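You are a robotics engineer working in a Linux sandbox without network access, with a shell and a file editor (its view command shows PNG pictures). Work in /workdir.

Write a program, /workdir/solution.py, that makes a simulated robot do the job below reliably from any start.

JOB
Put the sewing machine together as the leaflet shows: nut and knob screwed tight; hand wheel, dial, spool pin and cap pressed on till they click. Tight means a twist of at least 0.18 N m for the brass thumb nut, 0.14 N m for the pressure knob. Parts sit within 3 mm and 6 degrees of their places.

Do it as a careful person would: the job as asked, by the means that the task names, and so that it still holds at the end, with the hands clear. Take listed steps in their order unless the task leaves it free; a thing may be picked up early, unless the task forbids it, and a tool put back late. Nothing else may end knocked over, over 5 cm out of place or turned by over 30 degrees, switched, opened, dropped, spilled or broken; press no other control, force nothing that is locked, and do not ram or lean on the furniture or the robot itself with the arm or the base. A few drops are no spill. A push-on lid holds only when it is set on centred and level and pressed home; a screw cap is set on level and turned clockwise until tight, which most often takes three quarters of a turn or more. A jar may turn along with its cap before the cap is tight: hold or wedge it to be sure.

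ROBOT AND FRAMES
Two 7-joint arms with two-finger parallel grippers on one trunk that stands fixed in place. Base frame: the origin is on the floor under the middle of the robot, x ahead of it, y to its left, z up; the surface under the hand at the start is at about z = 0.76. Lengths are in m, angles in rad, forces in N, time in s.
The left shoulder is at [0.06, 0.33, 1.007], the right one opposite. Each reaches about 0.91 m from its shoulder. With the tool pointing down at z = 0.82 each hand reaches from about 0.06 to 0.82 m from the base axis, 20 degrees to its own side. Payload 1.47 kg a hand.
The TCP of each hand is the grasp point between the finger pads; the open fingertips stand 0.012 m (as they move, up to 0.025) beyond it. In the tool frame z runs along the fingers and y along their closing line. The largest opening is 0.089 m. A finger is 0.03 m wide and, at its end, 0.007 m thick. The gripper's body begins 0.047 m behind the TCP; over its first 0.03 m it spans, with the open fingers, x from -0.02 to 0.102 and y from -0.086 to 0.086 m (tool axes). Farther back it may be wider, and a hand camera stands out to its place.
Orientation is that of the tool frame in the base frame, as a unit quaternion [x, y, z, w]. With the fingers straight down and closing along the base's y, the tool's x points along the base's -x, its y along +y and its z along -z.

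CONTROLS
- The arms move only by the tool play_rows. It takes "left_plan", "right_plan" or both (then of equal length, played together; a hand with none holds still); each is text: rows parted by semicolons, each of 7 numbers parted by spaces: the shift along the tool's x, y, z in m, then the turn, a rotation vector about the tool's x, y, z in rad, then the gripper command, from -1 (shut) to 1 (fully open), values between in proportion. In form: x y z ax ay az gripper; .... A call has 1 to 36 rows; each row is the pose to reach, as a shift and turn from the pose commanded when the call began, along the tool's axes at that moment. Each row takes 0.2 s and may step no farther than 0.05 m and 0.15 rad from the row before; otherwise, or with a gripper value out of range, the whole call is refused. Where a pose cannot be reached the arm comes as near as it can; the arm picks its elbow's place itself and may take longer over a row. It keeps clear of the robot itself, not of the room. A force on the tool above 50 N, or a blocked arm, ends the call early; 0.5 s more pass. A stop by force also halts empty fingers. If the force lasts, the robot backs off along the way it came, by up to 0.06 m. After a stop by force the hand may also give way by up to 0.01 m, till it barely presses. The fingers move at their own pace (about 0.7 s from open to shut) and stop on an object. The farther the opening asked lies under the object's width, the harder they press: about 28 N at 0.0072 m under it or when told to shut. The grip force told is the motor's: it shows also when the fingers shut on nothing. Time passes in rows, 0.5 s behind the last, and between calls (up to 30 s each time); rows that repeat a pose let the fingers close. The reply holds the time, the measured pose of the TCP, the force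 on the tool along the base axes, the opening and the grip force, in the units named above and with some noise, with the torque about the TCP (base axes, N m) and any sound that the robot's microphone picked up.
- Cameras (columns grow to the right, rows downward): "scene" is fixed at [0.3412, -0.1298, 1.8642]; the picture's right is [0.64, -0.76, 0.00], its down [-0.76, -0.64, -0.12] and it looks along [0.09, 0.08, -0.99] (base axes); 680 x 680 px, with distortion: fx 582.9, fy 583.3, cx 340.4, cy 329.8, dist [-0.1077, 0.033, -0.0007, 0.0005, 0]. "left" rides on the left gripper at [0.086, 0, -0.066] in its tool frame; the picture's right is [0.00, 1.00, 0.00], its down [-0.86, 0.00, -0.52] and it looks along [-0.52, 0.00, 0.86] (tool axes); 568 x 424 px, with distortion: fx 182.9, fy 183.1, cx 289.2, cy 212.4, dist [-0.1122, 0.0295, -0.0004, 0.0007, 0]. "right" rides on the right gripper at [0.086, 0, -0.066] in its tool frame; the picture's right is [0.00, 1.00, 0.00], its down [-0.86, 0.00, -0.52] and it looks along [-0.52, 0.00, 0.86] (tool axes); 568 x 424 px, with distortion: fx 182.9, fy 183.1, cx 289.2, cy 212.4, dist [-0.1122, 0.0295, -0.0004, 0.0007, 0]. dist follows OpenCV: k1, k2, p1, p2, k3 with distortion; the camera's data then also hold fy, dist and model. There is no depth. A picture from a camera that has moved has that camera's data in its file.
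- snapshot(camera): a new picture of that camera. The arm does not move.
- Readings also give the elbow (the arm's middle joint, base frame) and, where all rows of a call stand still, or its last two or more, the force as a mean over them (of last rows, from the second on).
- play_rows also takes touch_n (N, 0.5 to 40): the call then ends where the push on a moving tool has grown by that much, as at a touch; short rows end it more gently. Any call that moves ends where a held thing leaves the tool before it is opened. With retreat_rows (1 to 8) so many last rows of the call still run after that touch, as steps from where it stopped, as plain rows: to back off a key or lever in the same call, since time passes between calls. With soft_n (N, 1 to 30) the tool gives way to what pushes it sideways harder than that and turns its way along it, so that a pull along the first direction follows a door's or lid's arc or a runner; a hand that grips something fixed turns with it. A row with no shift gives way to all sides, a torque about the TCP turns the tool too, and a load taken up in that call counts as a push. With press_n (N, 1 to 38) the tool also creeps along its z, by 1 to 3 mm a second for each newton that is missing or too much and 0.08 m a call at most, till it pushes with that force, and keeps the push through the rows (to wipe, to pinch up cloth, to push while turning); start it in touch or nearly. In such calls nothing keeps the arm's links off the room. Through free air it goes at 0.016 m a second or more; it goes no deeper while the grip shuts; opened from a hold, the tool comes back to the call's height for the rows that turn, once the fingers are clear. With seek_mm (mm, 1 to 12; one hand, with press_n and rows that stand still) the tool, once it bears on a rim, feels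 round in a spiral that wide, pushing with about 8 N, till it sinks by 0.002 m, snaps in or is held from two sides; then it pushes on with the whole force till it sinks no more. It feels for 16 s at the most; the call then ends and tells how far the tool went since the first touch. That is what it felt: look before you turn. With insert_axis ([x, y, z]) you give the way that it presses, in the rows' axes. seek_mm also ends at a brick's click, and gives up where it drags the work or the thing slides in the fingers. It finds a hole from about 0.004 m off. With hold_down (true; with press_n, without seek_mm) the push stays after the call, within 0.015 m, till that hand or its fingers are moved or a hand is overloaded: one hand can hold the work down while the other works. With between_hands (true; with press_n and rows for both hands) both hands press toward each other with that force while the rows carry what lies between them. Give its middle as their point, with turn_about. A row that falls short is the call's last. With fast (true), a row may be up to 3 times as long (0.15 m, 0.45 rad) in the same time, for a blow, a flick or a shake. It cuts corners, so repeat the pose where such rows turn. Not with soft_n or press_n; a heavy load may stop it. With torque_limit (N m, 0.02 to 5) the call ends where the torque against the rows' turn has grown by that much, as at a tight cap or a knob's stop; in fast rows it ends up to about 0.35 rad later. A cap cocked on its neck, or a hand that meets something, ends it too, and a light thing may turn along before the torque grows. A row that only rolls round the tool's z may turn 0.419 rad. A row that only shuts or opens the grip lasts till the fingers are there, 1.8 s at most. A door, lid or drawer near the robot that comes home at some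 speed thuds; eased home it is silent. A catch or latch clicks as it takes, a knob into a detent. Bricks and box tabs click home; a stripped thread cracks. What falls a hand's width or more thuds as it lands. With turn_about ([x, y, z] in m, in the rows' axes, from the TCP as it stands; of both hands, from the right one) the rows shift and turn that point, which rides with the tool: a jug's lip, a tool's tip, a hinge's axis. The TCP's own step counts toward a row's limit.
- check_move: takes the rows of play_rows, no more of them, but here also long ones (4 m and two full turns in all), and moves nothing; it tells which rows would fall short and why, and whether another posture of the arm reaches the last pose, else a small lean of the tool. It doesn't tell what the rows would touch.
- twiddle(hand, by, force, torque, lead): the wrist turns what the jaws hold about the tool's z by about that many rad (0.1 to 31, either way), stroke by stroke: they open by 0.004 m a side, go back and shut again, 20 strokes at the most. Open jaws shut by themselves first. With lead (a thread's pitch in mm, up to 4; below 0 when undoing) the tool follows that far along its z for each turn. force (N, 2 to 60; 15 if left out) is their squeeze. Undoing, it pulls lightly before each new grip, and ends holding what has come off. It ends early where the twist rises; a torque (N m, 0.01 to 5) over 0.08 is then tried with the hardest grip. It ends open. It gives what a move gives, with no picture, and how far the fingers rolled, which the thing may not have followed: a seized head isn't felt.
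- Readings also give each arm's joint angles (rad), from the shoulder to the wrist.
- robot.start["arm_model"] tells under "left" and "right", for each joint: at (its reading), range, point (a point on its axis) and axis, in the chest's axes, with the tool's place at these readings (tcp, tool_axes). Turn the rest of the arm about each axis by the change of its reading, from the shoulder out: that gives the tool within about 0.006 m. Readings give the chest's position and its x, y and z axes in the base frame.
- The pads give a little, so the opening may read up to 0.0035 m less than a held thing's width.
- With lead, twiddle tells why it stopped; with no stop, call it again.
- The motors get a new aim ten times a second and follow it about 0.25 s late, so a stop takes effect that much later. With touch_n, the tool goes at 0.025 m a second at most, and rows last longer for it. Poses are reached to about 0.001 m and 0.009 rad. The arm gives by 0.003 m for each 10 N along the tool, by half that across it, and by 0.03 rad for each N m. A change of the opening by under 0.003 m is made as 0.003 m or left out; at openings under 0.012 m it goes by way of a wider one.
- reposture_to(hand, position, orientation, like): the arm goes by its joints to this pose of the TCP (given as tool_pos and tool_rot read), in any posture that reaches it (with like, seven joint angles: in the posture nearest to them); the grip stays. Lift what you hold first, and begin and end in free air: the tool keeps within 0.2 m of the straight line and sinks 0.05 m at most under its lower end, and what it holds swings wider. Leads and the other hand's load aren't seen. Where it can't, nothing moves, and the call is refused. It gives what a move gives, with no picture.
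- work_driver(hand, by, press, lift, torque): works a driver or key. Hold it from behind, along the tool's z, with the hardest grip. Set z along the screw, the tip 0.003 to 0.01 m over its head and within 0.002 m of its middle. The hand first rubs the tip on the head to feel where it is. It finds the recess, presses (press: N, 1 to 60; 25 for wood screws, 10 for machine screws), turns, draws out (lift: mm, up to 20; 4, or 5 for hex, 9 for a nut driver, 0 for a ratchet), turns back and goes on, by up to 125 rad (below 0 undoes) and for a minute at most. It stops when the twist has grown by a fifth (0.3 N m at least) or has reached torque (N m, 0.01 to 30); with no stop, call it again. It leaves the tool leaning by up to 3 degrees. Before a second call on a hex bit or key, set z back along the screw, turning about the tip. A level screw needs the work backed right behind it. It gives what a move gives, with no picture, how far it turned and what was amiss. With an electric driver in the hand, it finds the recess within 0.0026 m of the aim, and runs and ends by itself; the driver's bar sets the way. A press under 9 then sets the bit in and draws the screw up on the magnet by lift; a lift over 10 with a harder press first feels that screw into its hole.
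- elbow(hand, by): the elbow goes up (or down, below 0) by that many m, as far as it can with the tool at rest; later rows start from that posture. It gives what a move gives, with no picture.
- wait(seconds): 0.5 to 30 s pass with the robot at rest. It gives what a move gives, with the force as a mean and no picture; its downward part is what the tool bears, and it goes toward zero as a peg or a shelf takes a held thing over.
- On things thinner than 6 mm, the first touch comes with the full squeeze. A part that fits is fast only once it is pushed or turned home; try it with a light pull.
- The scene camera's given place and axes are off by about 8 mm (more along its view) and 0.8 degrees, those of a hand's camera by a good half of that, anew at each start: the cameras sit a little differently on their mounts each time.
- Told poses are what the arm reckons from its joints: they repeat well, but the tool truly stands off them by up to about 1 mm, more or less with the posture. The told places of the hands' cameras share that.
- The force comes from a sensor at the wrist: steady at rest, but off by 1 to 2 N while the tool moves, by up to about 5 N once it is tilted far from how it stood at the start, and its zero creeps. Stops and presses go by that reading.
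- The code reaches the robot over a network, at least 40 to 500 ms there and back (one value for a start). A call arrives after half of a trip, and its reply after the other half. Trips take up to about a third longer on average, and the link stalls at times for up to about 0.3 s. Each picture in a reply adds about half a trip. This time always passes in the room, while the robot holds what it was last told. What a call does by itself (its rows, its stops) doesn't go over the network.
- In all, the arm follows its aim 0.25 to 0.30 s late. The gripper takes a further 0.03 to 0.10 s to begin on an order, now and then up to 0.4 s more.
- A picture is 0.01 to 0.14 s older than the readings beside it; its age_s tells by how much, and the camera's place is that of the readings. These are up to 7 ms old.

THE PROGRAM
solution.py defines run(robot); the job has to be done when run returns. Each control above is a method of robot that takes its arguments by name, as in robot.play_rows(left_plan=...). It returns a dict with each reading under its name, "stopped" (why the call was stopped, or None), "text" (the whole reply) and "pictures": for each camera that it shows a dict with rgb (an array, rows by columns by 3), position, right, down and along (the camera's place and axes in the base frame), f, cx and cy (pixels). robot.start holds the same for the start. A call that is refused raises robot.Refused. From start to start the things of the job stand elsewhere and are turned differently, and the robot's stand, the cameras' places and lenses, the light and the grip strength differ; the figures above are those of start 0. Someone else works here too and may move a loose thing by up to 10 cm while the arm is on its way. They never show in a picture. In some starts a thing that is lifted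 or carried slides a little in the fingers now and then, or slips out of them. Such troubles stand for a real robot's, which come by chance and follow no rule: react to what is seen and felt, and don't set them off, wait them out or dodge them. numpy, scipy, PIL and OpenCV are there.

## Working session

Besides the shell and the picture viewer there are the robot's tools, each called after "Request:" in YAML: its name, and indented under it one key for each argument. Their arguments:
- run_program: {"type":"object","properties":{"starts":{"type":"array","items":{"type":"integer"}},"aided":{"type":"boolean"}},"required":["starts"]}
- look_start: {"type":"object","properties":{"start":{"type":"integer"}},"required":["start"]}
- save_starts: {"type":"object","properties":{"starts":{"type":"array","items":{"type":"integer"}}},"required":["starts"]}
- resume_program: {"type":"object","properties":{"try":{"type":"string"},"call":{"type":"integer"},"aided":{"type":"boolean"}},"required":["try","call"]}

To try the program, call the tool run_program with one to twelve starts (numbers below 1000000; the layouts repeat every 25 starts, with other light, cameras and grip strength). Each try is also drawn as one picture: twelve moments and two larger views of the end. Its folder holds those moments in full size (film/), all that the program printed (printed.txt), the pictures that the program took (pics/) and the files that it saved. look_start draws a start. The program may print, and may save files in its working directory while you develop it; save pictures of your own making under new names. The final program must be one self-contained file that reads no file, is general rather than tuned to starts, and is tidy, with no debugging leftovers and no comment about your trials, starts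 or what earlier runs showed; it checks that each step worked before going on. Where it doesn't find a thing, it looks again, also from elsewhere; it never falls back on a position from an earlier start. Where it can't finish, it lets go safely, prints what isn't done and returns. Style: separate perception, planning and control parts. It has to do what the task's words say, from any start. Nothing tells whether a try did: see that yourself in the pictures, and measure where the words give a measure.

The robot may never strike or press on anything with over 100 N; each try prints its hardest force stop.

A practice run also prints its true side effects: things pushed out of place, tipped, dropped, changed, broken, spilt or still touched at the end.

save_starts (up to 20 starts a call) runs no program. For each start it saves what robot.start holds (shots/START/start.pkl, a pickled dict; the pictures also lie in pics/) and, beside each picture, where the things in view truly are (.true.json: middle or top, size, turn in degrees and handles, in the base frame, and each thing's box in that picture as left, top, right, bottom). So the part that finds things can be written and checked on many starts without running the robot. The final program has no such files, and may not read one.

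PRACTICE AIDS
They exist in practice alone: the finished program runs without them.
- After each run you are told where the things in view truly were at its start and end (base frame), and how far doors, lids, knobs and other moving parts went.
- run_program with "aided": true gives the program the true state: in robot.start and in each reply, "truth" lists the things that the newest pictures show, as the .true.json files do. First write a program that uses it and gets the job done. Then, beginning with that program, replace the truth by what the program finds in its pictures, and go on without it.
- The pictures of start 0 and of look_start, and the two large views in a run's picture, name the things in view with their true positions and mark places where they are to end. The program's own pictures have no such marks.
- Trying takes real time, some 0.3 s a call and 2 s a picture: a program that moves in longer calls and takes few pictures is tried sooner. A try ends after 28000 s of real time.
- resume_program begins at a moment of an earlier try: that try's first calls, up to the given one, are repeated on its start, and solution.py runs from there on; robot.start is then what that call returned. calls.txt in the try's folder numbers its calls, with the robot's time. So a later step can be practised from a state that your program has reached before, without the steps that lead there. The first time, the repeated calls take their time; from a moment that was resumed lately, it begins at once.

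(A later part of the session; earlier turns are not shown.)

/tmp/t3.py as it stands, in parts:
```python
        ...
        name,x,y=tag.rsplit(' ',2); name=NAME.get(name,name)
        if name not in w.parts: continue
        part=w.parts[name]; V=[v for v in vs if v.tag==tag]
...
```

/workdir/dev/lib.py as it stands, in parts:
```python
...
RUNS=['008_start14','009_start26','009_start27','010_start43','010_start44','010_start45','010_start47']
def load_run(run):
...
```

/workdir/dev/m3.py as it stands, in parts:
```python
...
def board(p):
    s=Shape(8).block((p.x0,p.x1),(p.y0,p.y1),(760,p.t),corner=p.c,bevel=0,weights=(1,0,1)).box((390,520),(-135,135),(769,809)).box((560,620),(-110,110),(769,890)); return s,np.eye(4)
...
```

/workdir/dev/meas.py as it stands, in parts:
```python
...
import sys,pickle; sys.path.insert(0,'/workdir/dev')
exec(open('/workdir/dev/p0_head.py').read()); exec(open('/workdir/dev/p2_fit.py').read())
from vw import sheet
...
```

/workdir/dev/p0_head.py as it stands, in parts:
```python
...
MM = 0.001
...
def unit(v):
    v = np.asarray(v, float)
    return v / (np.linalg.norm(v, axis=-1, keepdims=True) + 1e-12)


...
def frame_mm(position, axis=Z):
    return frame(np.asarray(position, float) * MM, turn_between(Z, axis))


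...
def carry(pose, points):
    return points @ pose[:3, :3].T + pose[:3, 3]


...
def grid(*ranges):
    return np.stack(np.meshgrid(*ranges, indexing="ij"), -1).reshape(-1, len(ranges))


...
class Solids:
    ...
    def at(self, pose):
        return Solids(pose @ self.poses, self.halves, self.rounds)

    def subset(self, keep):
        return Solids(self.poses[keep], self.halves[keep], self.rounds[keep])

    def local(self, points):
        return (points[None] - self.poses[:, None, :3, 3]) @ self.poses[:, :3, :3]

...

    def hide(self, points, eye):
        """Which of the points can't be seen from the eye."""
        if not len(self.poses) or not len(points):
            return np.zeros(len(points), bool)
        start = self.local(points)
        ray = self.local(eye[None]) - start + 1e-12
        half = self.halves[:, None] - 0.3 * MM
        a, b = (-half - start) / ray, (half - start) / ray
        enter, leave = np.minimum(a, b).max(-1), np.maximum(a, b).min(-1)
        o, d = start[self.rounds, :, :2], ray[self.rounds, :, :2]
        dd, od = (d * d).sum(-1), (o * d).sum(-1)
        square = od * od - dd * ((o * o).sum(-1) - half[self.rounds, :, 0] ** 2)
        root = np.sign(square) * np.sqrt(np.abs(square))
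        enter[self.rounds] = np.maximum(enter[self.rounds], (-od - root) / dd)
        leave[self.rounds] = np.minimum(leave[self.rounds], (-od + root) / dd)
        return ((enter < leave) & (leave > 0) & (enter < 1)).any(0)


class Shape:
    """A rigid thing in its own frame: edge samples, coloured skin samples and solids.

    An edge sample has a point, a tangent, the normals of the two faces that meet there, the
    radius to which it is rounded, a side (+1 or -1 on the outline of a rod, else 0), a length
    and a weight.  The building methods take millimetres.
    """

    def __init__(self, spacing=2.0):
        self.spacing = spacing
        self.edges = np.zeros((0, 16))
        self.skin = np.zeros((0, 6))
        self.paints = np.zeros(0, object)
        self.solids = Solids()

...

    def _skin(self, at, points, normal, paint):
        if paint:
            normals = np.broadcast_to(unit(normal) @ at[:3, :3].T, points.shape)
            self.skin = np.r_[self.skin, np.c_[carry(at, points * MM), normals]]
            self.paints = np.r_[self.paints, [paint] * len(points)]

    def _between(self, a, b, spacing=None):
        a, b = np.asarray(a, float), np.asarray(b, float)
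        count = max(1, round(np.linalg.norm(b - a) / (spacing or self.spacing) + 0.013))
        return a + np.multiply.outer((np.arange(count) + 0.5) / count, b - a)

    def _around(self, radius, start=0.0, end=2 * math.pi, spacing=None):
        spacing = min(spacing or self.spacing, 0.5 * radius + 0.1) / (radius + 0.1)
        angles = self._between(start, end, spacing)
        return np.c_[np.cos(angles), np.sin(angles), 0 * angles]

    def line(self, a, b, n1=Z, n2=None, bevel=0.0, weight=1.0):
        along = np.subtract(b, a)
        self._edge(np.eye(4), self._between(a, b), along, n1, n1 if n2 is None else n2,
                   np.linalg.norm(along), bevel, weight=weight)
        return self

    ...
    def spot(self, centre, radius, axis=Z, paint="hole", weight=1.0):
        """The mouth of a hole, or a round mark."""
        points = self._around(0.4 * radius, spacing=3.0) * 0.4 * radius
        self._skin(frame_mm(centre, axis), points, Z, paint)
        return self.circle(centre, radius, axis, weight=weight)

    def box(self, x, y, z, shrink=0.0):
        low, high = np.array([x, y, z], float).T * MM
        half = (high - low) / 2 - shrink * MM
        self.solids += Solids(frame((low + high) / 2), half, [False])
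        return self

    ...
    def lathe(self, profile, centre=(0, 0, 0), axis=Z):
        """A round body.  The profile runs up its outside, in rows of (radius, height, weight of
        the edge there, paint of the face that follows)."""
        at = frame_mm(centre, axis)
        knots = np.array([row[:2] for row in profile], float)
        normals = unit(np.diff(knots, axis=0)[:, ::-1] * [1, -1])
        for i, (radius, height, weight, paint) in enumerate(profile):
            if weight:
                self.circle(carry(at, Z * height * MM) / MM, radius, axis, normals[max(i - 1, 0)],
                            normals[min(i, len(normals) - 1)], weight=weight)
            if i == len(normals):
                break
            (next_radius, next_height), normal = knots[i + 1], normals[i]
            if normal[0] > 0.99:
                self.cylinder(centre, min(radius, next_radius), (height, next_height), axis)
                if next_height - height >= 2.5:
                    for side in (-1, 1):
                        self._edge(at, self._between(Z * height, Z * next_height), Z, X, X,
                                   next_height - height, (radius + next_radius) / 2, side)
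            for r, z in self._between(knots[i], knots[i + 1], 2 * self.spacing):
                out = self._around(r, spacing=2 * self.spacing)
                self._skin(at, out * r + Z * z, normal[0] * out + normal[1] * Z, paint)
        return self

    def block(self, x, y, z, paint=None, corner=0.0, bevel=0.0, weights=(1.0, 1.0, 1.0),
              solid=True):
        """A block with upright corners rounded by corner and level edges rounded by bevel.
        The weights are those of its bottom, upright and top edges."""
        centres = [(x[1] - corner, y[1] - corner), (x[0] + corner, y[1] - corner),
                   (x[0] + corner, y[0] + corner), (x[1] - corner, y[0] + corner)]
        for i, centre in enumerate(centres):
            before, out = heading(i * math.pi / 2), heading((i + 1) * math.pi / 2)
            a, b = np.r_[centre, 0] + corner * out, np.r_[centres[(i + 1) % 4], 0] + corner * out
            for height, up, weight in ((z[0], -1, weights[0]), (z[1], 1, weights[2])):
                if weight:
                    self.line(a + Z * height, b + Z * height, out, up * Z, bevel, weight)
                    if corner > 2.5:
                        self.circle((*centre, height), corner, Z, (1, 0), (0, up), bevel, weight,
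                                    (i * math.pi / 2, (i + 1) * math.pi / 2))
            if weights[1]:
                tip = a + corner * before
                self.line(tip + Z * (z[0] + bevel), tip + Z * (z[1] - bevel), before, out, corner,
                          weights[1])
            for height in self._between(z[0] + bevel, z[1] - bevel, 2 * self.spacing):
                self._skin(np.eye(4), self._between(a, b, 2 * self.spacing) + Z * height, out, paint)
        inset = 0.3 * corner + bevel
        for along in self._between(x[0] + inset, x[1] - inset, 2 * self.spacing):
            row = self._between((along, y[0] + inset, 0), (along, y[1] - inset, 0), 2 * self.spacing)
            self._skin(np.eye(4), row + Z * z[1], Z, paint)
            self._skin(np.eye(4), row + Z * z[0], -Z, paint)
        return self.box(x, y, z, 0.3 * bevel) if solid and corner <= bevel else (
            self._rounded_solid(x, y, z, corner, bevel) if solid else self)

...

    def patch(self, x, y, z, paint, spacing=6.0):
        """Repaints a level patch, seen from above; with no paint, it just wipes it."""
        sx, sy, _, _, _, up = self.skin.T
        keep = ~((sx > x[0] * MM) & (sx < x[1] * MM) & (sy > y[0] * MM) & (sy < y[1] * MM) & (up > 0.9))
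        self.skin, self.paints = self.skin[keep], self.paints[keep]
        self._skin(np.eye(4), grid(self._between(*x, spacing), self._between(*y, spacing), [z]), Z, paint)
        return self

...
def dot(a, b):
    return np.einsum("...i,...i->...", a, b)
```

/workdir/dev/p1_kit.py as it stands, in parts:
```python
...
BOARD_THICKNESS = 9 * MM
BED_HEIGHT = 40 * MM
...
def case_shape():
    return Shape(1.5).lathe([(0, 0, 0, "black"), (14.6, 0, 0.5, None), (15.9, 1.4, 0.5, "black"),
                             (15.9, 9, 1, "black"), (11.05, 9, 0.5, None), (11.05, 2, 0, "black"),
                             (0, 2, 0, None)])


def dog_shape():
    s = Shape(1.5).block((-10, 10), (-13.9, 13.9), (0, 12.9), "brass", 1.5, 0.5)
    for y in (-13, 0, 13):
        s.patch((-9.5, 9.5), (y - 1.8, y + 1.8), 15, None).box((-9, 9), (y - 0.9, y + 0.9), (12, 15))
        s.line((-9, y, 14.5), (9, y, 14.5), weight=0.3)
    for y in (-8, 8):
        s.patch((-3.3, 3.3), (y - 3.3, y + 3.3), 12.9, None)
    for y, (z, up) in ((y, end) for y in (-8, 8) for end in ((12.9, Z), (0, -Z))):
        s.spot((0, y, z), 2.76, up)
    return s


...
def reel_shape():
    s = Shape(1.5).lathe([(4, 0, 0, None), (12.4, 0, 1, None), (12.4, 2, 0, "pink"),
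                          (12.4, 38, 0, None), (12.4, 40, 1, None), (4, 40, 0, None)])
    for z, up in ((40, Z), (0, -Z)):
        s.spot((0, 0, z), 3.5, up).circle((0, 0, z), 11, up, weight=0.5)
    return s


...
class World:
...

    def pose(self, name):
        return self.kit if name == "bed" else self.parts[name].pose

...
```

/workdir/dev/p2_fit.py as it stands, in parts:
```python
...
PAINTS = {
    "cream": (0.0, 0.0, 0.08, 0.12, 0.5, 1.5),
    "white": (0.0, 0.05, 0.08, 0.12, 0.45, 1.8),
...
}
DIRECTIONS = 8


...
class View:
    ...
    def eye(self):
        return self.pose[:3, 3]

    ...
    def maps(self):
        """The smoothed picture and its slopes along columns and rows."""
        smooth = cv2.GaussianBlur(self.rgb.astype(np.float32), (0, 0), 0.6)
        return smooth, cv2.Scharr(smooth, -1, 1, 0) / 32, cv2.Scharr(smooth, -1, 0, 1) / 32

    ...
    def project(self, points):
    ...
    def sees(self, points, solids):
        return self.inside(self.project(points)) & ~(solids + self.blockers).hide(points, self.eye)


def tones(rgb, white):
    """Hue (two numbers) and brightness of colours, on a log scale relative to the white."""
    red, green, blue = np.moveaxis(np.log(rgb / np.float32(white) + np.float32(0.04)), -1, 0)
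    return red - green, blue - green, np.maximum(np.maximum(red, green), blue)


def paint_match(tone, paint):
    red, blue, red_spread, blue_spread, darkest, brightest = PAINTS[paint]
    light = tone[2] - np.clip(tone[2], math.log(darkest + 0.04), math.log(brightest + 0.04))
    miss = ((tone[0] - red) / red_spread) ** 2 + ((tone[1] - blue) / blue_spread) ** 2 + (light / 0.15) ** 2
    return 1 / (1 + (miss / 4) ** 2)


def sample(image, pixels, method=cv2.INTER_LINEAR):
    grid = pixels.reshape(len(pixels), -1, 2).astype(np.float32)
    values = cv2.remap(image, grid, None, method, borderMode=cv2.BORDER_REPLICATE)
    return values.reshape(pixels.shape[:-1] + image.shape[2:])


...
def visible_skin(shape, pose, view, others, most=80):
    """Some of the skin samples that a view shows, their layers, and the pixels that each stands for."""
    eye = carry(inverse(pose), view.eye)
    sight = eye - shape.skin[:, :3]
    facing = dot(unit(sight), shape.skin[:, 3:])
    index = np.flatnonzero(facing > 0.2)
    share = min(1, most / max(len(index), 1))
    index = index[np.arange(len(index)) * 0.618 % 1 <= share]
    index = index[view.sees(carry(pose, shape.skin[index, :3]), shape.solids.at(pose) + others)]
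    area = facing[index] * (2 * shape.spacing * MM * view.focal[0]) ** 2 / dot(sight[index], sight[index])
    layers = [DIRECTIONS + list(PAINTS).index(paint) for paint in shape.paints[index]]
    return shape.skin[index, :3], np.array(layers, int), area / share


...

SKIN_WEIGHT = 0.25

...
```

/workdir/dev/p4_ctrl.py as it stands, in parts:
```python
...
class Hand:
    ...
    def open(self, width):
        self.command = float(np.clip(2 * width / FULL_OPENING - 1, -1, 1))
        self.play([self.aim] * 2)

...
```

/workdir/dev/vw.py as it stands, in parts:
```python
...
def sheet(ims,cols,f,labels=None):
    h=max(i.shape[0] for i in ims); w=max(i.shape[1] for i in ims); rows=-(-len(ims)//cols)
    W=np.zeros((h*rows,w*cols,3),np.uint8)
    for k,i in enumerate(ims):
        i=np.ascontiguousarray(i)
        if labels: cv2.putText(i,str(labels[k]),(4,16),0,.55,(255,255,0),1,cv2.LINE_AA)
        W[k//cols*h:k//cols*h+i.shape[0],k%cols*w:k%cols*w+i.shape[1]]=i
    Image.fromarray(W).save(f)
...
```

View /tmp/a.png

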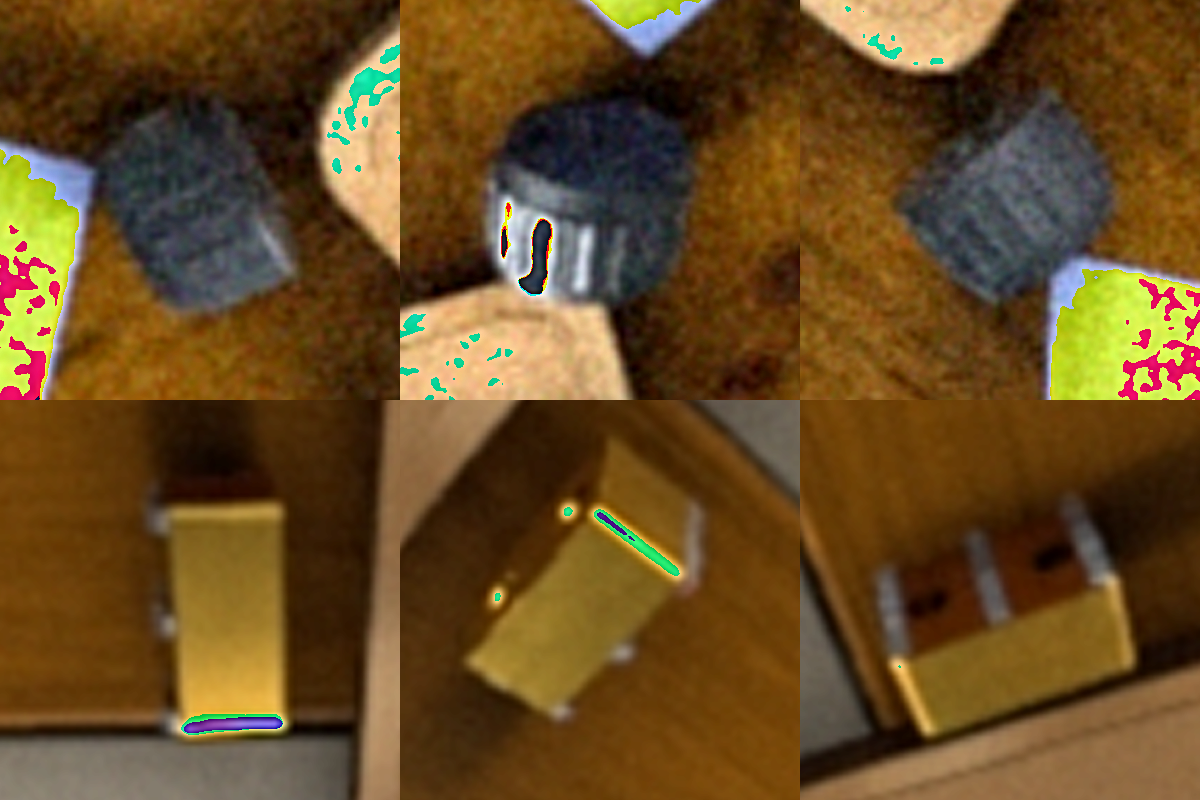

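```bash
cd /workdir/dev; python - <<'EOF'
s=open('p0_head.py').read()
s=s.replace("self.skin = np.zeros((0, 6))","self.skin = np.zeros((0, 7))")
s=s.replace('''    and a weight.  The building methods take millimetres.''','''    and a weight.  A skin sample has a point, a normal and an area.  The building methods take
    millimetres.''')
s=s.replace('''    def _skin(self, at, points, normal, paint):
        if paint:
            normals = np.broadcast_to(unit(normal) @ at[:3, :3].T, points.shape)
            self.skin = np.r_[self.skin, np.c_[carry(at, points * MM), normals]]
''','''    def _skin(self, at, points, normal, paint, area):
        if paint:
            normals = np.broadcast_to(unit(normal) @ at[:3, :3].T, points.shape)
            areas = np.full(len(points), area * MM ** 2 / len(points))
            self.skin = np.r_[self.skin, np.c_[carry(at, points * MM), normals, areas]]
''')
s=s.replace("self._skin(frame_mm(centre, axis), points, Z, paint)","self._skin(frame_mm(centre, axis), points, Z, paint, math.pi * radius ** 2)")
s=s.replace('''            for r, z in self._between(knots[i], knots[i + 1], 2 * self.spacing):
                out = self._around(r, spacing=2 * self.spacing)
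                self._skin(at, out * r + Z * z, normal[0] * out + normal[1] * Z, paint)
''','''            rings = self._between(knots[i], knots[i + 1], 2 * self.spacing)
            band = np.linalg.norm(knots[i + 1] - knots[i]) / len(rings)
            for r, z in rings:
                out = self._around(r, spacing=2 * self.spacing)
                self._skin(at, out * r + Z * z, normal[0] * out + normal[1] * Z, paint, 2 * math.pi * r * band)
''')
s=s.replace('''            for height in self._between(z[0] + bevel, z[1] - bevel, 2 * self.spacing):
                self._skin(np.eye(4), self._between(a, b, 2 * self.spacing) + Z * height, out, paint)
        inset = 0.3 * corner + bevel
        for along in self._between(x[0] + inset, x[1] - inset, 2 * self.spacing):
            row = self._between((along, y[0] + inset, 0), (along, y[1] - inset, 0), 2 * self.spacing)
            self._skin(np.eye(4), row + Z * z[1], Z, paint)
            self._skin(np.eye(4), row + Z * z[0], -Z, paint)
''','''            self._sheet(a + Z * (z[0] + bevel), b + Z * (z[1] - bevel), out, paint)
        inset = 0.3 * corner + bevel
        for height, up in ((z[0], -Z), (z[1], Z)):
            self._sheet((x[0] + inset, y[0] + inset, height), (x[1] - inset, y[1] - inset, height), up, paint)
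''')
s=s.replace('''    def _between(self, a, b, spacing=None):''','''    def _sheet(self, a, b, normal, paint, spacing=None):
        """Skin over the flat rectangle with those opposite corners."""
        points = grid(*(self._between(p, q, spacing or 2 * self.spacing) for p, q in zip(a, b)))
        self._skin(np.eye(4), points, normal, paint, np.prod(np.sort(np.abs(np.subtract(b, a)))[1:]))

    def _between(self, a, b, spacing=None):''')
s=s.replace("sx, sy, _, _, _, up = self.skin.T","sx, sy, up = self.skin[:, [0, 1, 5]].T")
s=s.replace("        self._skin(np.eye(4), grid(self._between(*x, spacing), self._between(*y, spacing), [z]), Z, paint)\n","        self._sheet((x[0], y[0], z), (x[1], y[1], z), Z, paint, spacing)\n")
s=s.replace("def patch(self, x, y, z, paint, spacing=6.0):","def patch(self, x, y, z, paint, spacing=None):")
open('p0_head.py','w').write(s)
s=open('p2_fit.py').read()
s=s.replace("dot(unit(sight), shape.skin[:, 3:])","dot(unit(sight), shape.skin[:, 3:6])")
s=s.replace("area = facing[index] * (2 * shape.spacing * MM * view.focal[0]) ** 2 / dot(sight[index], sight[index])","area = facing[index] * shape.skin[index, 6] * view.focal[0] ** 2 / dot(sight[index], sight[index])")
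s=s.replace("SKIN_WEIGHT = 0.25","SKIN_WEIGHT = 0.15")
a=s.index('    "cream": (0.0'); b=s.index('}\nDIRECTIONS')
s=s[:a]+'''    "cream": (0.02, -0.02, 0.07, 0.09, 0.35, 1.8),
    "white": (-0.01, 0.07, 0.07, 0.08, 0.45, 2.2),
    "steel": (-0.02, 0.08, 0.11, 0.13, 0.28, 2.4),
    "black": (-0.03, 0.09, 0.12, 0.13, 0.0, 0.3),
    "hole": (0.05, 0.0, 0.3, 0.4, 0.0, 0.3),
    "wood": (0.27, -0.3, 0.1, 0.15, 0.25, 0.75),
    "brass": (0.22, -0.85, 0.12, 0.22, 0.25, 1.5),
    "teal": (-0.75, 0.08, 0.3, 0.1, 0.2, 1.0),
    "green": (-0.8, -0.57, 0.25, 0.15, 0.2, 0.8),
    "pink": (0.72, 0.38, 0.25, 0.15, 0.18, 1.2),
    "red": (1.15, -0.07, 0.35, 0.18, 0.2, 1.0),
'''+s[b:]
open('p2_fit.py','w').write(s)
s=open('p1_kit.py').read()
s=s.replace('''(15.9, 9, 1, "black"), (11.05, 9, 0.5, None), (11.05, 2, 0, "black"),''','''(15.9, 9, 1, "black"), (11.05, 9, 1, "black"), (11.05, 2, 0.3, "black"),''')
s=s.replace('''        s.patch((-9.5, 9.5), (y - 1.8, y + 1.8), 15, None).box((-9, 9), (y - 0.9, y + 0.9), (12, 15))
        s.line((-9, y, 14.5), (9, y, 14.5), weight=0.3)
''','''        s.patch((-9.5, 9.5), (y - 1.8, y + 1.8), 15, None)
        s.block((-9, 9), (y - 1.1, y + 1.1), (12.9, 15), "steel", weights=(0, 0, 0.3))
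''')
s=s.replace('''(4, 0, 0, None), (12.4, 0, 1, None), (12.4, 2, 0, "pink"),
                          (12.4, 38, 0, None), (12.4, 40, 1, None), (4, 40, 0, None)])''','''(5, 0, 0, "pink"), (10.5, 0, 0, None), (12.4, 0, 1, None), (12.4, 2, 0, "pink"),
                          (12.4, 38, 0, None), (12.4, 40, 1, None), (10.5, 40, 0, "pink"), (5, 40, 0, None)])''')
open('p1_kit.py','w').write(s)
EOF
export OMP_NUM_THREADS=1; sed -i "s/if name not in w.parts: continue/if name not in w.parts or name in sys.argv[1:]: continue/; s/pickle.dump(out.*//" /tmp/t3.py; python /tmp/t3.py 'top cover' 'needle plate' 'cotton reel' 'lower bobbin' 'spool cap'| sort -k2,3
```

```text
start14 bobbin case      tilt 1 got 1.9 err [ 0.1 -2.5 -1.2] up 0.78 0.87 477 any 0.62 0.93 423 t 0.3 2.7 3
start26 bobbin case      tilt 0 got 1.7 err [-0.2 -0.5 -0.1] up 0.76 0.92 488 any 0.77 0.93 490 t 0.3 2.7 3
start27 bobbin case      tilt 0 got 1.1 err [-1.  -0.3  0.1] up 0.81 0.77 512 any 0.81 0.76 504 t 0.4 3.8 3
start43 bobbin case      tilt 39 got 39.4 err [ 1.2 -0.3 -1.2] up 0.40 0.71 88 any 0.77 0.94 504 t 0.3 2.6 3
start44 bobbin case      tilt 0 got 0.4 err [-1.3  0.8 -0.2] up 0.77 0.84 457 any 0.76 0.83 450 t 0.4 3.6 3
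start45 bobbin case      tilt 0 got 0.7 err [-0.1  1.1  0. ] up 0.79 0.87 519 any 0.80 0.88 522 t 0.3 2.8 3
start47 bobbin case      tilt 0 got 1.1 err [-0.   0.8  0.3] up 0.81 0.87 534 any 0.81 0.88 538 t 0.4 3.0 3
start14 brass thumb nut  tilt 0 got 1.6 err [-0.6 -2.  -0.7] up 0.64 0.89 383 any 0.64 0.89 384 t 0.4 4.2 3
start26 brass thumb nut  tilt 0 got 2.3 err [-1.5 -0.7  0.3] up 0.68 0.89 383 any 0.69 0.89 385 t 0.4 3.3 3
start27 brass thumb nut  tilt 51 got 50.6 err [-1.3 -0.7  0.1] up 0.37 0.71 122 any 0.76 0.87 400 t 0.6 2.7 3
start43 brass thumb nut  tilt 0 got 1.2 err [ 0.8 -0.1 -0.6] up 0.75 0.89 483 any 0.75 0.90 488 t 0.3 2.3 3
start44 brass thumb nut  tilt 0 got 5.1 err [-1.8  1.   0.3] up 0.72 0.93 456 any 0.72 0.93 458 t 0.7 4.5 3
start45 brass thumb nut  tilt 16 got 14.8 err [-0.4  0.8  0.3] up 0.74 0.72 353 any 0.73 0.72 357 t 0.4 2.6 3
start47 brass thumb nut  tilt 0 got 1.5 err [-0.4  0.4  0.3] up 0.73 0.85 451 any 0.73 0.85 451 t 0.3 2.9 3
start14 feed dog         tilt 90 got 90.8 err [-0.3 -2.6 -0.7] up 0.36 0.40 -23 any 0.66 0.77 278 t 1.9 10.3 3
start26 feed dog         tilt 0 got 1.5 err [-0.4 -0.8 -0.9] up 0.64 0.78 356 any 0.64 0.78 356 t 1.9 12.6 3
start27 feed dog         tilt 0 got 2.4 err [-0.9  0.5 -0.3] up 0.76 0.85 421 any 0.76 0.85 419 t 1.3 13.7 3
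start43 feed dog         tilt 24 got 22.9 err [ 1.1 -0.  -1.1] up 0.67 0.71 345 any 0.67 0.71 346 t 1.2 13.7 3
start44 feed dog         tilt 24 got 26.1 err [-1.3  1.2 -0.1] up 0.58 0.72 244 any 0.57 0.74 246 t 1.4 10.3 3
start45 feed dog         tilt 0 got 0.5 err [ 0.   1.5 -0.9] up 0.70 0.75 399 any 0.70 0.75 397 t 1.4 10.8 3
start47 feed dog         tilt 0 got 1.7 err [-0.2  0.6 -0.7] up 0.69 0.75 391 any 0.69 0.75 391 t 1.9 11.3 3
start14 pressure knob    tilt 0 got 0.7 err [-0.3 -2.1 -0.7] up 0.63 0.84 350 any 0.64 0.84 354 t 0.4 3.1 3
start26 pressure knob    tilt 23 got 21.7 err [-0.4 -1.3 -1.1] up 0.51 0.83 269 any 0.61 0.83 334 t 0.3 2.5 3
start27 pressure knob    tilt 0 got 0.6 err [-0.7 -0.1  0.1] up 0.75 0.84 463 any 0.75 0.85 465 t 0.3 2.4 3
start43 pressure knob    tilt 0 got 0.4 err [ 1.2  0.1 -0.8] up 0.72 0.81 411 any 0.72 0.80 409 t 0.3 3.4 3
start44 pressure knob    tilt 90 got 88.8 err [-1.2  0.9 -0.3] up 0.33 0.66 71 any 0.59 0.76 225 t 0.2 2.3 3
start45 pressure knob    tilt 0 got 1.0 err [-0.2  1.2 -0.6] up 0.69 0.83 400 any 0.70 0.84 408 t 0.2 2.8 3
start47 pressure knob    tilt 0 got 0.6 err [-0.   0.9 -0.4] up 0.63 0.91 383 any 0.64 0.91 385 t 0.3 2.5 3
```

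```bash
cd /workdir/dev; python - <<'EOF'
s=open('p0_head.py').read()
s=s.replace('''    def hide(self, points, eye):''','''    def heights(self, points):
        """The top of the highest upright solid at each of the places."""
        over = (np.abs(self.local(points)[..., :2]) <= self.halves[:, None, :2]).all(-1)
        return np.where(over, (self.poses[:, 2, 3] + self.halves[:, 2])[:, None], 0).max(0, initial=0)

    def hide(self, points, eye):''')
open('p0_head.py','w').write(s)
s=open('p1_kit.py').read()
s=s.replace('''    def pose(self, name):''','''    def floor(self, points):
        """The height of what a loose part would lie on at these places."""
        solids = (self.board.solids + self.bed.solids).at(self.kit)
        low = solids.poses[:, 2, 3] + solids.halves[:, 2] < self.kit[2, 3] + BED_HEIGHT + MM
        return np.maximum(solids.subset(low).heights(points), self.kit[2, 3] - BOARD_THICKNESS)

    def pose(self, name):''')
open('p1_kit.py','w').write(s)
s=open('p2_fit.py').read()
s+='''

class Chart:
    """Pictures laid out flat over the table, to tell where a part is worth looking for."""

    CELL = 3 * MM

    def __init__(self, world, views):
        xs, ys = np.arange(-0.22, 0.34, self.CELL), np.arange(-0.54, 0.54, self.CELL)
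        places = carry(world.kit, grid(xs, ys, [0]))
        places[:, 2] = world.floor(places) + 8 * MM
        self.places = places.reshape(len(xs), len(ys), 3)
        tall = world.solids(*(part.name for part in world.parts.values() if part.carrier != "bed"
                              or part.rack is None))
        self.sheets = [self._sheet(view, tall) for view in views]

    def _sheet(self, view, solids):
        coarse = self.places[1::3, 1::3]
        seen = view.sees(coarse.reshape(-1, 3), solids).reshape(coarse.shape[:2])
        seen = cv2.resize(np.float32(seen), self.places.shape[1::-1]) > 0.9
        sight = self.places - view.eye
        tone = np.array(tones(sample(view.maps()[0], view.project(self.places)), view.camera.white))
        return tone, np.float32(seen * sight[..., 2] ** 2 / dot(sight, sight) ** 2.5)

    def spots(self, part, count):
        """The places where the part's colours stand out most from their surroundings."""
        paints = set(part.shape.paints) - {"hole"}
        size = min(part.radius, 0.04) / self.CELL
        total, weights = 0.0, 15.0
        for tone, weight in self.sheets:
            levels = np.uint8(np.clip(tone.transpose(1, 2, 0) * 40 + 150, 0, 255))
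            around = cv2.medianBlur(np.ascontiguousarray(levels), 2 * round(2 * size) + 1)
            oddness = np.sum(np.square((np.float32(levels) - around) / [6, 6, 14]), -1)
            match = np.max([paint_match(tone, paint) for paint in paints], 0)
            total, weights = total + weight * match * oddness / (1 + oddness), weights + weight
        score = ndimage.gaussian_filter(total / weights, 0.4 * size)
        score -= 0.7 * ndimage.gaussian_filter(total / weights, 1.2 * size)
        peaks = np.argwhere((score == ndimage.maximum_filter(score, round(2 * size))) & (score > 0.05))
        peaks = peaks[np.argsort(-score[tuple(peaks.T)])[:count]]
        return self.places[tuple(peaks.T)], score[tuple(peaks.T)]
'''
open('p2_fit.py','w').write(s)
EOF
cat > /tmp/t5.py <<'EOF'
exec(open('/workdir/dev/lib.py').read())
NAME={'pink cotton reel':'cotton reel','pink bobbin':'lower bobbin'}
for run in RUNS:
    w,vs,d=load_run(run); V=[v for v in vs if v.tag in('survey',)]
    t=time.time(); ch=Chart(w,V); print(run,time.time()-t)
    T={}
    for v in V[4:]+V[:4]:
        for t in v.truth: T[NAME.get(t['name'],t['name']),tuple(np.round(t['centre'][:2],2))]=t
    for n in ['bobbin case','pressure knob','feed dog','brass thumb nut','lower bobbin','cotton reel','spool cap','top cover','needle plate','felt pad','tension dial']:
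        t0=time.time(); S,sc=ch.spots(w.parts[n],12); out=''
        for (m,_),t in T.items():
            if m==n:
                e=np.linalg.norm(S[:,:2]-t['centre'][:2],axis=1); out+=f' | rank {e.argmin()} err {e.min()*1e3:.0f} sc {sc[e.argmin()]:.2f} tilt {t["tilt"]}'
        print(f'  {n:16s}',out,sc[:8],round(time.time()-t0,1))
EOF
export OMP_NUM_THREADS=1; python /tmp/t5.py
```

```text
008_start14 1.0165624618530273
  bobbin case       | rank 0 err 2 sc 0.57 tilt 1 [0.57 0.54 0.44 0.43 0.36 0.31 0.3  0.28] 0.1
  pressure knob     | rank 1 err 3 sc 0.56 tilt 0 [0.56 0.56 0.45 0.45 0.37 0.32 0.3  0.28] 0.1
  feed dog          | rank 6 err 111 sc 0.38 tilt 90 [0.5  0.44 0.43 0.42 0.41 0.4  0.38 0.38] 0.1
  brass thumb nut   | rank 0 err 4 sc 0.50 tilt 0 [0.5  0.39 0.32 0.19 0.17 0.16 0.15 0.14] 0.1
  lower bobbin      | rank 9 err 3 sc 0.41 tilt 38 | rank 9 err 137 sc 0.41 tilt 0 [0.49 0.48 0.48 0.48 0.46 0.44 0.43 0.42] 0.1
  cotton reel       | rank 0 err 7 sc 0.53 tilt 90 [0.53 0.19 0.06 0.05] 0.1
  spool cap         | rank 0 err 5 sc 0.46 tilt 29 [0.46 0.44 0.43 0.43 0.42 0.38 0.37 0.36] 0.1
  top cover         | rank 6 err 53 sc 0.27 tilt 5 [0.56 0.45 0.3  0.29 0.27 0.27 0.27 0.23] 0.1
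  needle plate      | rank 0 err 7 sc 0.56 tilt 7 [0.56 0.45 0.29 0.29 0.27 0.26 0.26 0.23] 0.1
  felt pad          | rank 0 err 3 sc 0.54 tilt 0 [0.54] 0.1
  tension dial      | rank 0 err 6 sc 0.54 tilt 90 [0.54 0.47 0.45 0.43 0.42 0.4  0.39 0.37] 0.1
009_start26 0.9052250385284424
  bobbin case       | rank 6 err 4 sc 0.36 tilt 0 [0.55 0.41 0.4  0.39 0.38 0.36 0.36 0.32] 0.1
  pressure knob     | rank 0 err 5 sc 0.57 tilt 23 [0.57 0.43 0.42 0.41 0.38 0.37 0.35 0.32] 0.1
  feed dog          | rank 10 err 1 sc 0.37 tilt 0 [0.53 0.49 0.45 0.44 0.44 0.43 0.42 0.41] 0.1
  brass thumb nut   | rank 0 err 4 sc 0.54 tilt 0 [0.54 0.36 0.33 0.25 0.19 0.17 0.17 0.17] 0.1
  lower bobbin      | rank 0 err 2 sc 0.53 tilt 0 | rank 8 err 4 sc 0.42 tilt 90 [0.53 0.51 0.49 0.47 0.47 0.46 0.45 0.43] 0.1
  cotton reel       | rank 0 err 6 sc 0.38 tilt 0 [0.38 0.21 0.11 0.05 0.05] 0.1
  spool cap         | rank 0 err 3 sc 0.54 tilt 0 [0.54 0.49 0.42 0.4  0.4  0.39 0.38 0.37] 0.1
  top cover         | rank 4 err 51 sc 0.28 tilt 0 [0.57 0.39 0.37 0.34 0.28 0.27 0.26 0.23] 0.1
  needle plate      | rank 0 err 8 sc 0.57 tilt 6 [0.57 0.39 0.37 0.34 0.27 0.26 0.26 0.21] 0.1
  felt pad          | rank 0 err 1 sc 0.58 tilt 0 [0.58] 0.1
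  tension dial      | rank 0 err 6 sc 0.52 tilt 90 [0.52 0.47 0.46 0.45 0.45 0.43 0.42 0.41] 0.1
009_start27 0.8899538516998291
  bobbin case       | rank 0 err 2 sc 0.58 tilt 0 [0.58 0.47 0.38 0.37 0.3  0.3  0.28 0.27] 0.1
  pressure knob     | rank 1 err 2 sc 0.49 tilt 0 [0.58 0.49 0.4  0.35 0.31 0.3  0.3  0.28] 0.1
  feed dog          | rank 4 err 56 sc 0.39 tilt 0 [0.52 0.46 0.43 0.41 0.39 0.38 0.38 0.37] 0.1
  brass thumb nut   | rank 0 err 3 sc 0.52 tilt 51 [0.52 0.27 0.25 0.23 0.18 0.17 0.15 0.14] 0.1
  lower bobbin      | rank 2 err 1 sc 0.53 tilt 0 | rank 9 err 3 sc 0.41 tilt 0 [0.57 0.53 0.53 0.47 0.46 0.45 0.42 0.42] 0.1
  cotton reel       | rank 0 err 7 sc 0.38 tilt 0 [0.38 0.09 0.08 0.07 0.06 0.06] 0.1
  spool cap         | rank 0 err 3 sc 0.59 tilt 0 [0.59 0.46 0.45 0.42 0.41 0.39 0.36 0.36] 0.1
  top cover         | rank 1 err 41 sc 0.38 tilt 17 [0.39 0.38 0.35 0.34 0.31 0.28 0.27 0.21] 0.1
  needle plate      | rank 2 err 109 sc 0.35 tilt 0 [0.39 0.37 0.35 0.33 0.31 0.27 0.24 0.2 ] 0.1
  felt pad          | rank 0 err 3 sc 0.55 tilt 0 [0.55] 0.1
  tension dial      | rank 0 err 7 sc 0.55 tilt 90 [0.55 0.5  0.43 0.41 0.4  0.38 0.37 0.37] 0.1
010_start43 0.821925163269043
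  bobbin case       | rank 0 err 2 sc 0.60 tilt 39 [0.6  0.56 0.42 0.4  0.4  0.38 0.36 0.34] 0.1
  pressure knob     | rank 1 err 2 sc 0.58 tilt 0 [0.6  0.58 0.45 0.42 0.4  0.4  0.36 0.35] 0.1
  feed dog          | rank 10 err 30 sc 0.33 tilt 24 [0.49 0.43 0.41 0.41 0.4  0.37 0.36 0.35] 0.1
  brass thumb nut   | rank 0 err 4 sc 0.44 tilt 0 [0.44 0.33 0.26 0.19 0.15 0.15 0.15 0.15] 0.1
  lower bobbin      | rank 8 err 2 sc 0.40 tilt 90 | rank 2 err 2 sc 0.51 tilt 0 [0.52 0.52 0.51 0.48 0.48 0.45 0.42 0.41] 0.1
  cotton reel       | rank 0 err 1 sc 0.45 tilt 0 [0.45 0.22 0.09 0.08 0.05 0.05] 0.1
  spool cap         | rank 0 err 1 sc 0.54 tilt 0 [0.54 0.44 0.43 0.43 0.42 0.41 0.4  0.38] 0.1
  top cover         | rank 3 err 56 sc 0.32 tilt 18 [0.39 0.36 0.33 0.32 0.28 0.27 0.27 0.24] 0.1
  needle plate      | rank 2 err 164 sc 0.33 tilt 0 [0.39 0.36 0.33 0.32 0.27 0.26 0.25 0.24] 0.1
  felt pad          | rank 0 err 5 sc 0.55 tilt 0 [0.55] 0.1
  tension dial      | rank 0 err 5 sc 0.56 tilt 90 [0.56 0.47 0.43 0.4  0.39 0.37 0.36 0.35] 0.1
010_start44 0.8332400321960449
  bobbin case       | rank 0 err 2 sc 0.57 tilt 0 [0.57 0.46 0.4  0.37 0.34 0.33 0.29 0.28] 0.1
  pressure knob     | rank 1 err 1 sc 0.48 tilt 90 [0.57 0.48 0.42 0.38 0.33 0.32 0.3  0.28] 0.1
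  feed dog          | rank 10 err 49 sc 0.34 tilt 24 [0.46 0.45 0.41 0.41 0.39 0.37 0.35 0.34] 0.1
  brass thumb nut   | rank 0 err 2 sc 0.54 tilt 0 [0.54 0.29 0.24 0.19 0.18 0.16 0.15 0.14] 0.1
  lower bobbin      | rank 0 err 3 sc 0.54 tilt 0 | rank 0 err 82 sc 0.54 tilt 0 [0.54 0.49 0.49 0.48 0.45 0.43 0.43 0.41] 0.1
  cotton reel       | rank 0 err 3 sc 0.39 tilt 0 [0.39 0.06 0.06 0.06 0.06 0.05] 0.1
  spool cap         | rank 4 err 7 sc 0.41 tilt 39 [0.5  0.44 0.44 0.43 0.41 0.4  0.34 0.34] 0.1
  top cover         | rank 3 err 50 sc 0.29 tilt 0 [0.39 0.31 0.29 0.29 0.28 0.27 0.25 0.2 ] 0.1
  needle plate      | rank 2 err 114 sc 0.29 tilt 0 [0.39 0.31 0.29 0.28 0.27 0.25 0.24 0.19] 0.1
  felt pad          | rank 0 err 3 sc 0.55 tilt 0 [0.55] 0.1
  tension dial      | rank 0 err 8 sc 0.52 tilt 90 [0.52 0.43 0.42 0.41 0.38 0.36 0.36 0.36] 0.1
010_start45 0.779888391494751
  bobbin case       | rank 0 err 3 sc 0.60 tilt 0 [0.6  0.48 0.42 0.41 0.38 0.38 0.35 0.31] 0.1
  pressure knob     | rank 1 err 2 sc 0.51 tilt 0 [0.59 0.51 0.44 0.41 0.39 0.37 0.34 0.32] 0.1
  feed dog          | rank 7 err 131 sc 0.37 tilt 0 [0.53 0.48 0.45 0.45 0.44 0.41 0.39 0.37] 0.1
  brass thumb nut   | rank 0 err 0 sc 0.54 tilt 16 [0.54 0.37 0.28 0.23 0.2  0.2  0.19 0.18] 0.1
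  lower bobbin      | rank 6 err 78 sc 0.46 tilt 0 | rank 1 err 2 sc 0.51 tilt 0 [0.55 0.51 0.5  0.5  0.48 0.47 0.46 0.43] 0.1
  cotton reel       | rank 0 err 5 sc 0.53 tilt 90 [0.53 0.12 0.07 0.06 0.05] 0.1
  spool cap         | rank 0 err 3 sc 0.57 tilt 0 [0.57 0.47 0.43 0.43 0.42 0.4  0.39 0.38] 0.1
  top cover         | rank 3 err 40 sc 0.27 tilt 0 [0.4  0.38 0.34 0.27 0.24 0.21 0.21 0.19] 0.1
  needle plate      | rank 10 err 70 sc 0.17 tilt 0 [0.4  0.38 0.34 0.27 0.21 0.21 0.21 0.19] 0.1
  felt pad          | rank 0 err 3 sc 0.56 tilt 0 [0.56] 0.1
  tension dial      | rank 0 err 6 sc 0.51 tilt 90 [0.51 0.51 0.44 0.43 0.43 0.41 0.38 0.38] 0.1
010_start47 0.8203096389770508
  bobbin case       | rank 0 err 3 sc 0.59 tilt 0 [0.59 0.43 0.41 0.41 0.4  0.34 0.34 0.34] 0.1
  pressure knob     | rank 3 err 3 sc 0.42 tilt 0 [0.58 0.43 0.42 0.42 0.41 0.37 0.36 0.33] 0.1
  feed dog          | rank 4 err 118 sc 0.39 tilt 0 [0.5  0.5  0.43 0.4  0.39 0.38 0.38 0.37] 0.1
  brass thumb nut   | rank 0 err 3 sc 0.49 tilt 0 [0.49 0.32 0.29 0.24 0.19 0.15 0.15 0.15] 0.1
  lower bobbin      | rank 4 err 197 sc 0.43 tilt 0 | rank 0 err 1 sc 0.53 tilt 0 [0.53 0.51 0.49 0.46 0.43 0.43 0.4  0.37] 0.1
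  cotton reel       | rank 0 err 6 sc 0.52 tilt 90 [0.52 0.06 0.06 0.06 0.05 0.05] 0.1
  spool cap         | rank 0 err 2 sc 0.53 tilt 0 [0.53 0.46 0.43 0.42 0.41 0.38 0.38 0.38] 0.1
  top cover         | rank 6 err 46 sc 0.31 tilt 16 [0.41 0.39 0.38 0.33 0.33 0.32 0.31 0.29] 0.1
  needle plate      | rank 2 err 137 sc 0.38 tilt 0 [0.41 0.39 0.38 0.33 0.32 0.32 0.31 0.29] 0.1
  felt pad          | rank 0 err 3 sc 0.54 tilt 0 [0.54] 0.1
  tension dial      | rank 0 err 6 sc 0.55 tilt 90 [0.55 0.47 0.42 0.4  0.39 0.38 0.38 0.38] 0.1
```

```bash
cd /workdir/dev; cat > /tmp/t6.py <<'EOF'
exec(open('/workdir/dev/lib.py').read())
ims=[]
for run in RUNS[:6]:
    w,vs,d=load_run(run); V=[v for v in vs if v.tag in('survey','cal')]
    ch=Chart(w,V)
    tot=0;W=1e-6
    for v,(tone,wt) in zip(V,ch.sheets):
        wt=wt**2; tot=tot+wt[...,None]*sample(v.maps()[0],v.project(ch.places))/v.camera.white; W=W+wt[...,None]
    ims.append(cv2.resize(np.uint8(np.clip(tot/W*220,0,255))[::-1,::-1],None,fx=2.2,fy=2.2,interpolation=cv2.INTER_CUBIC))
sheet(ims,2,'/tmp/a.png',RUNS)
EOF
export OMP_NUM_THREADS=1; python /tmp/t6.py
```

```text
(no output)
```

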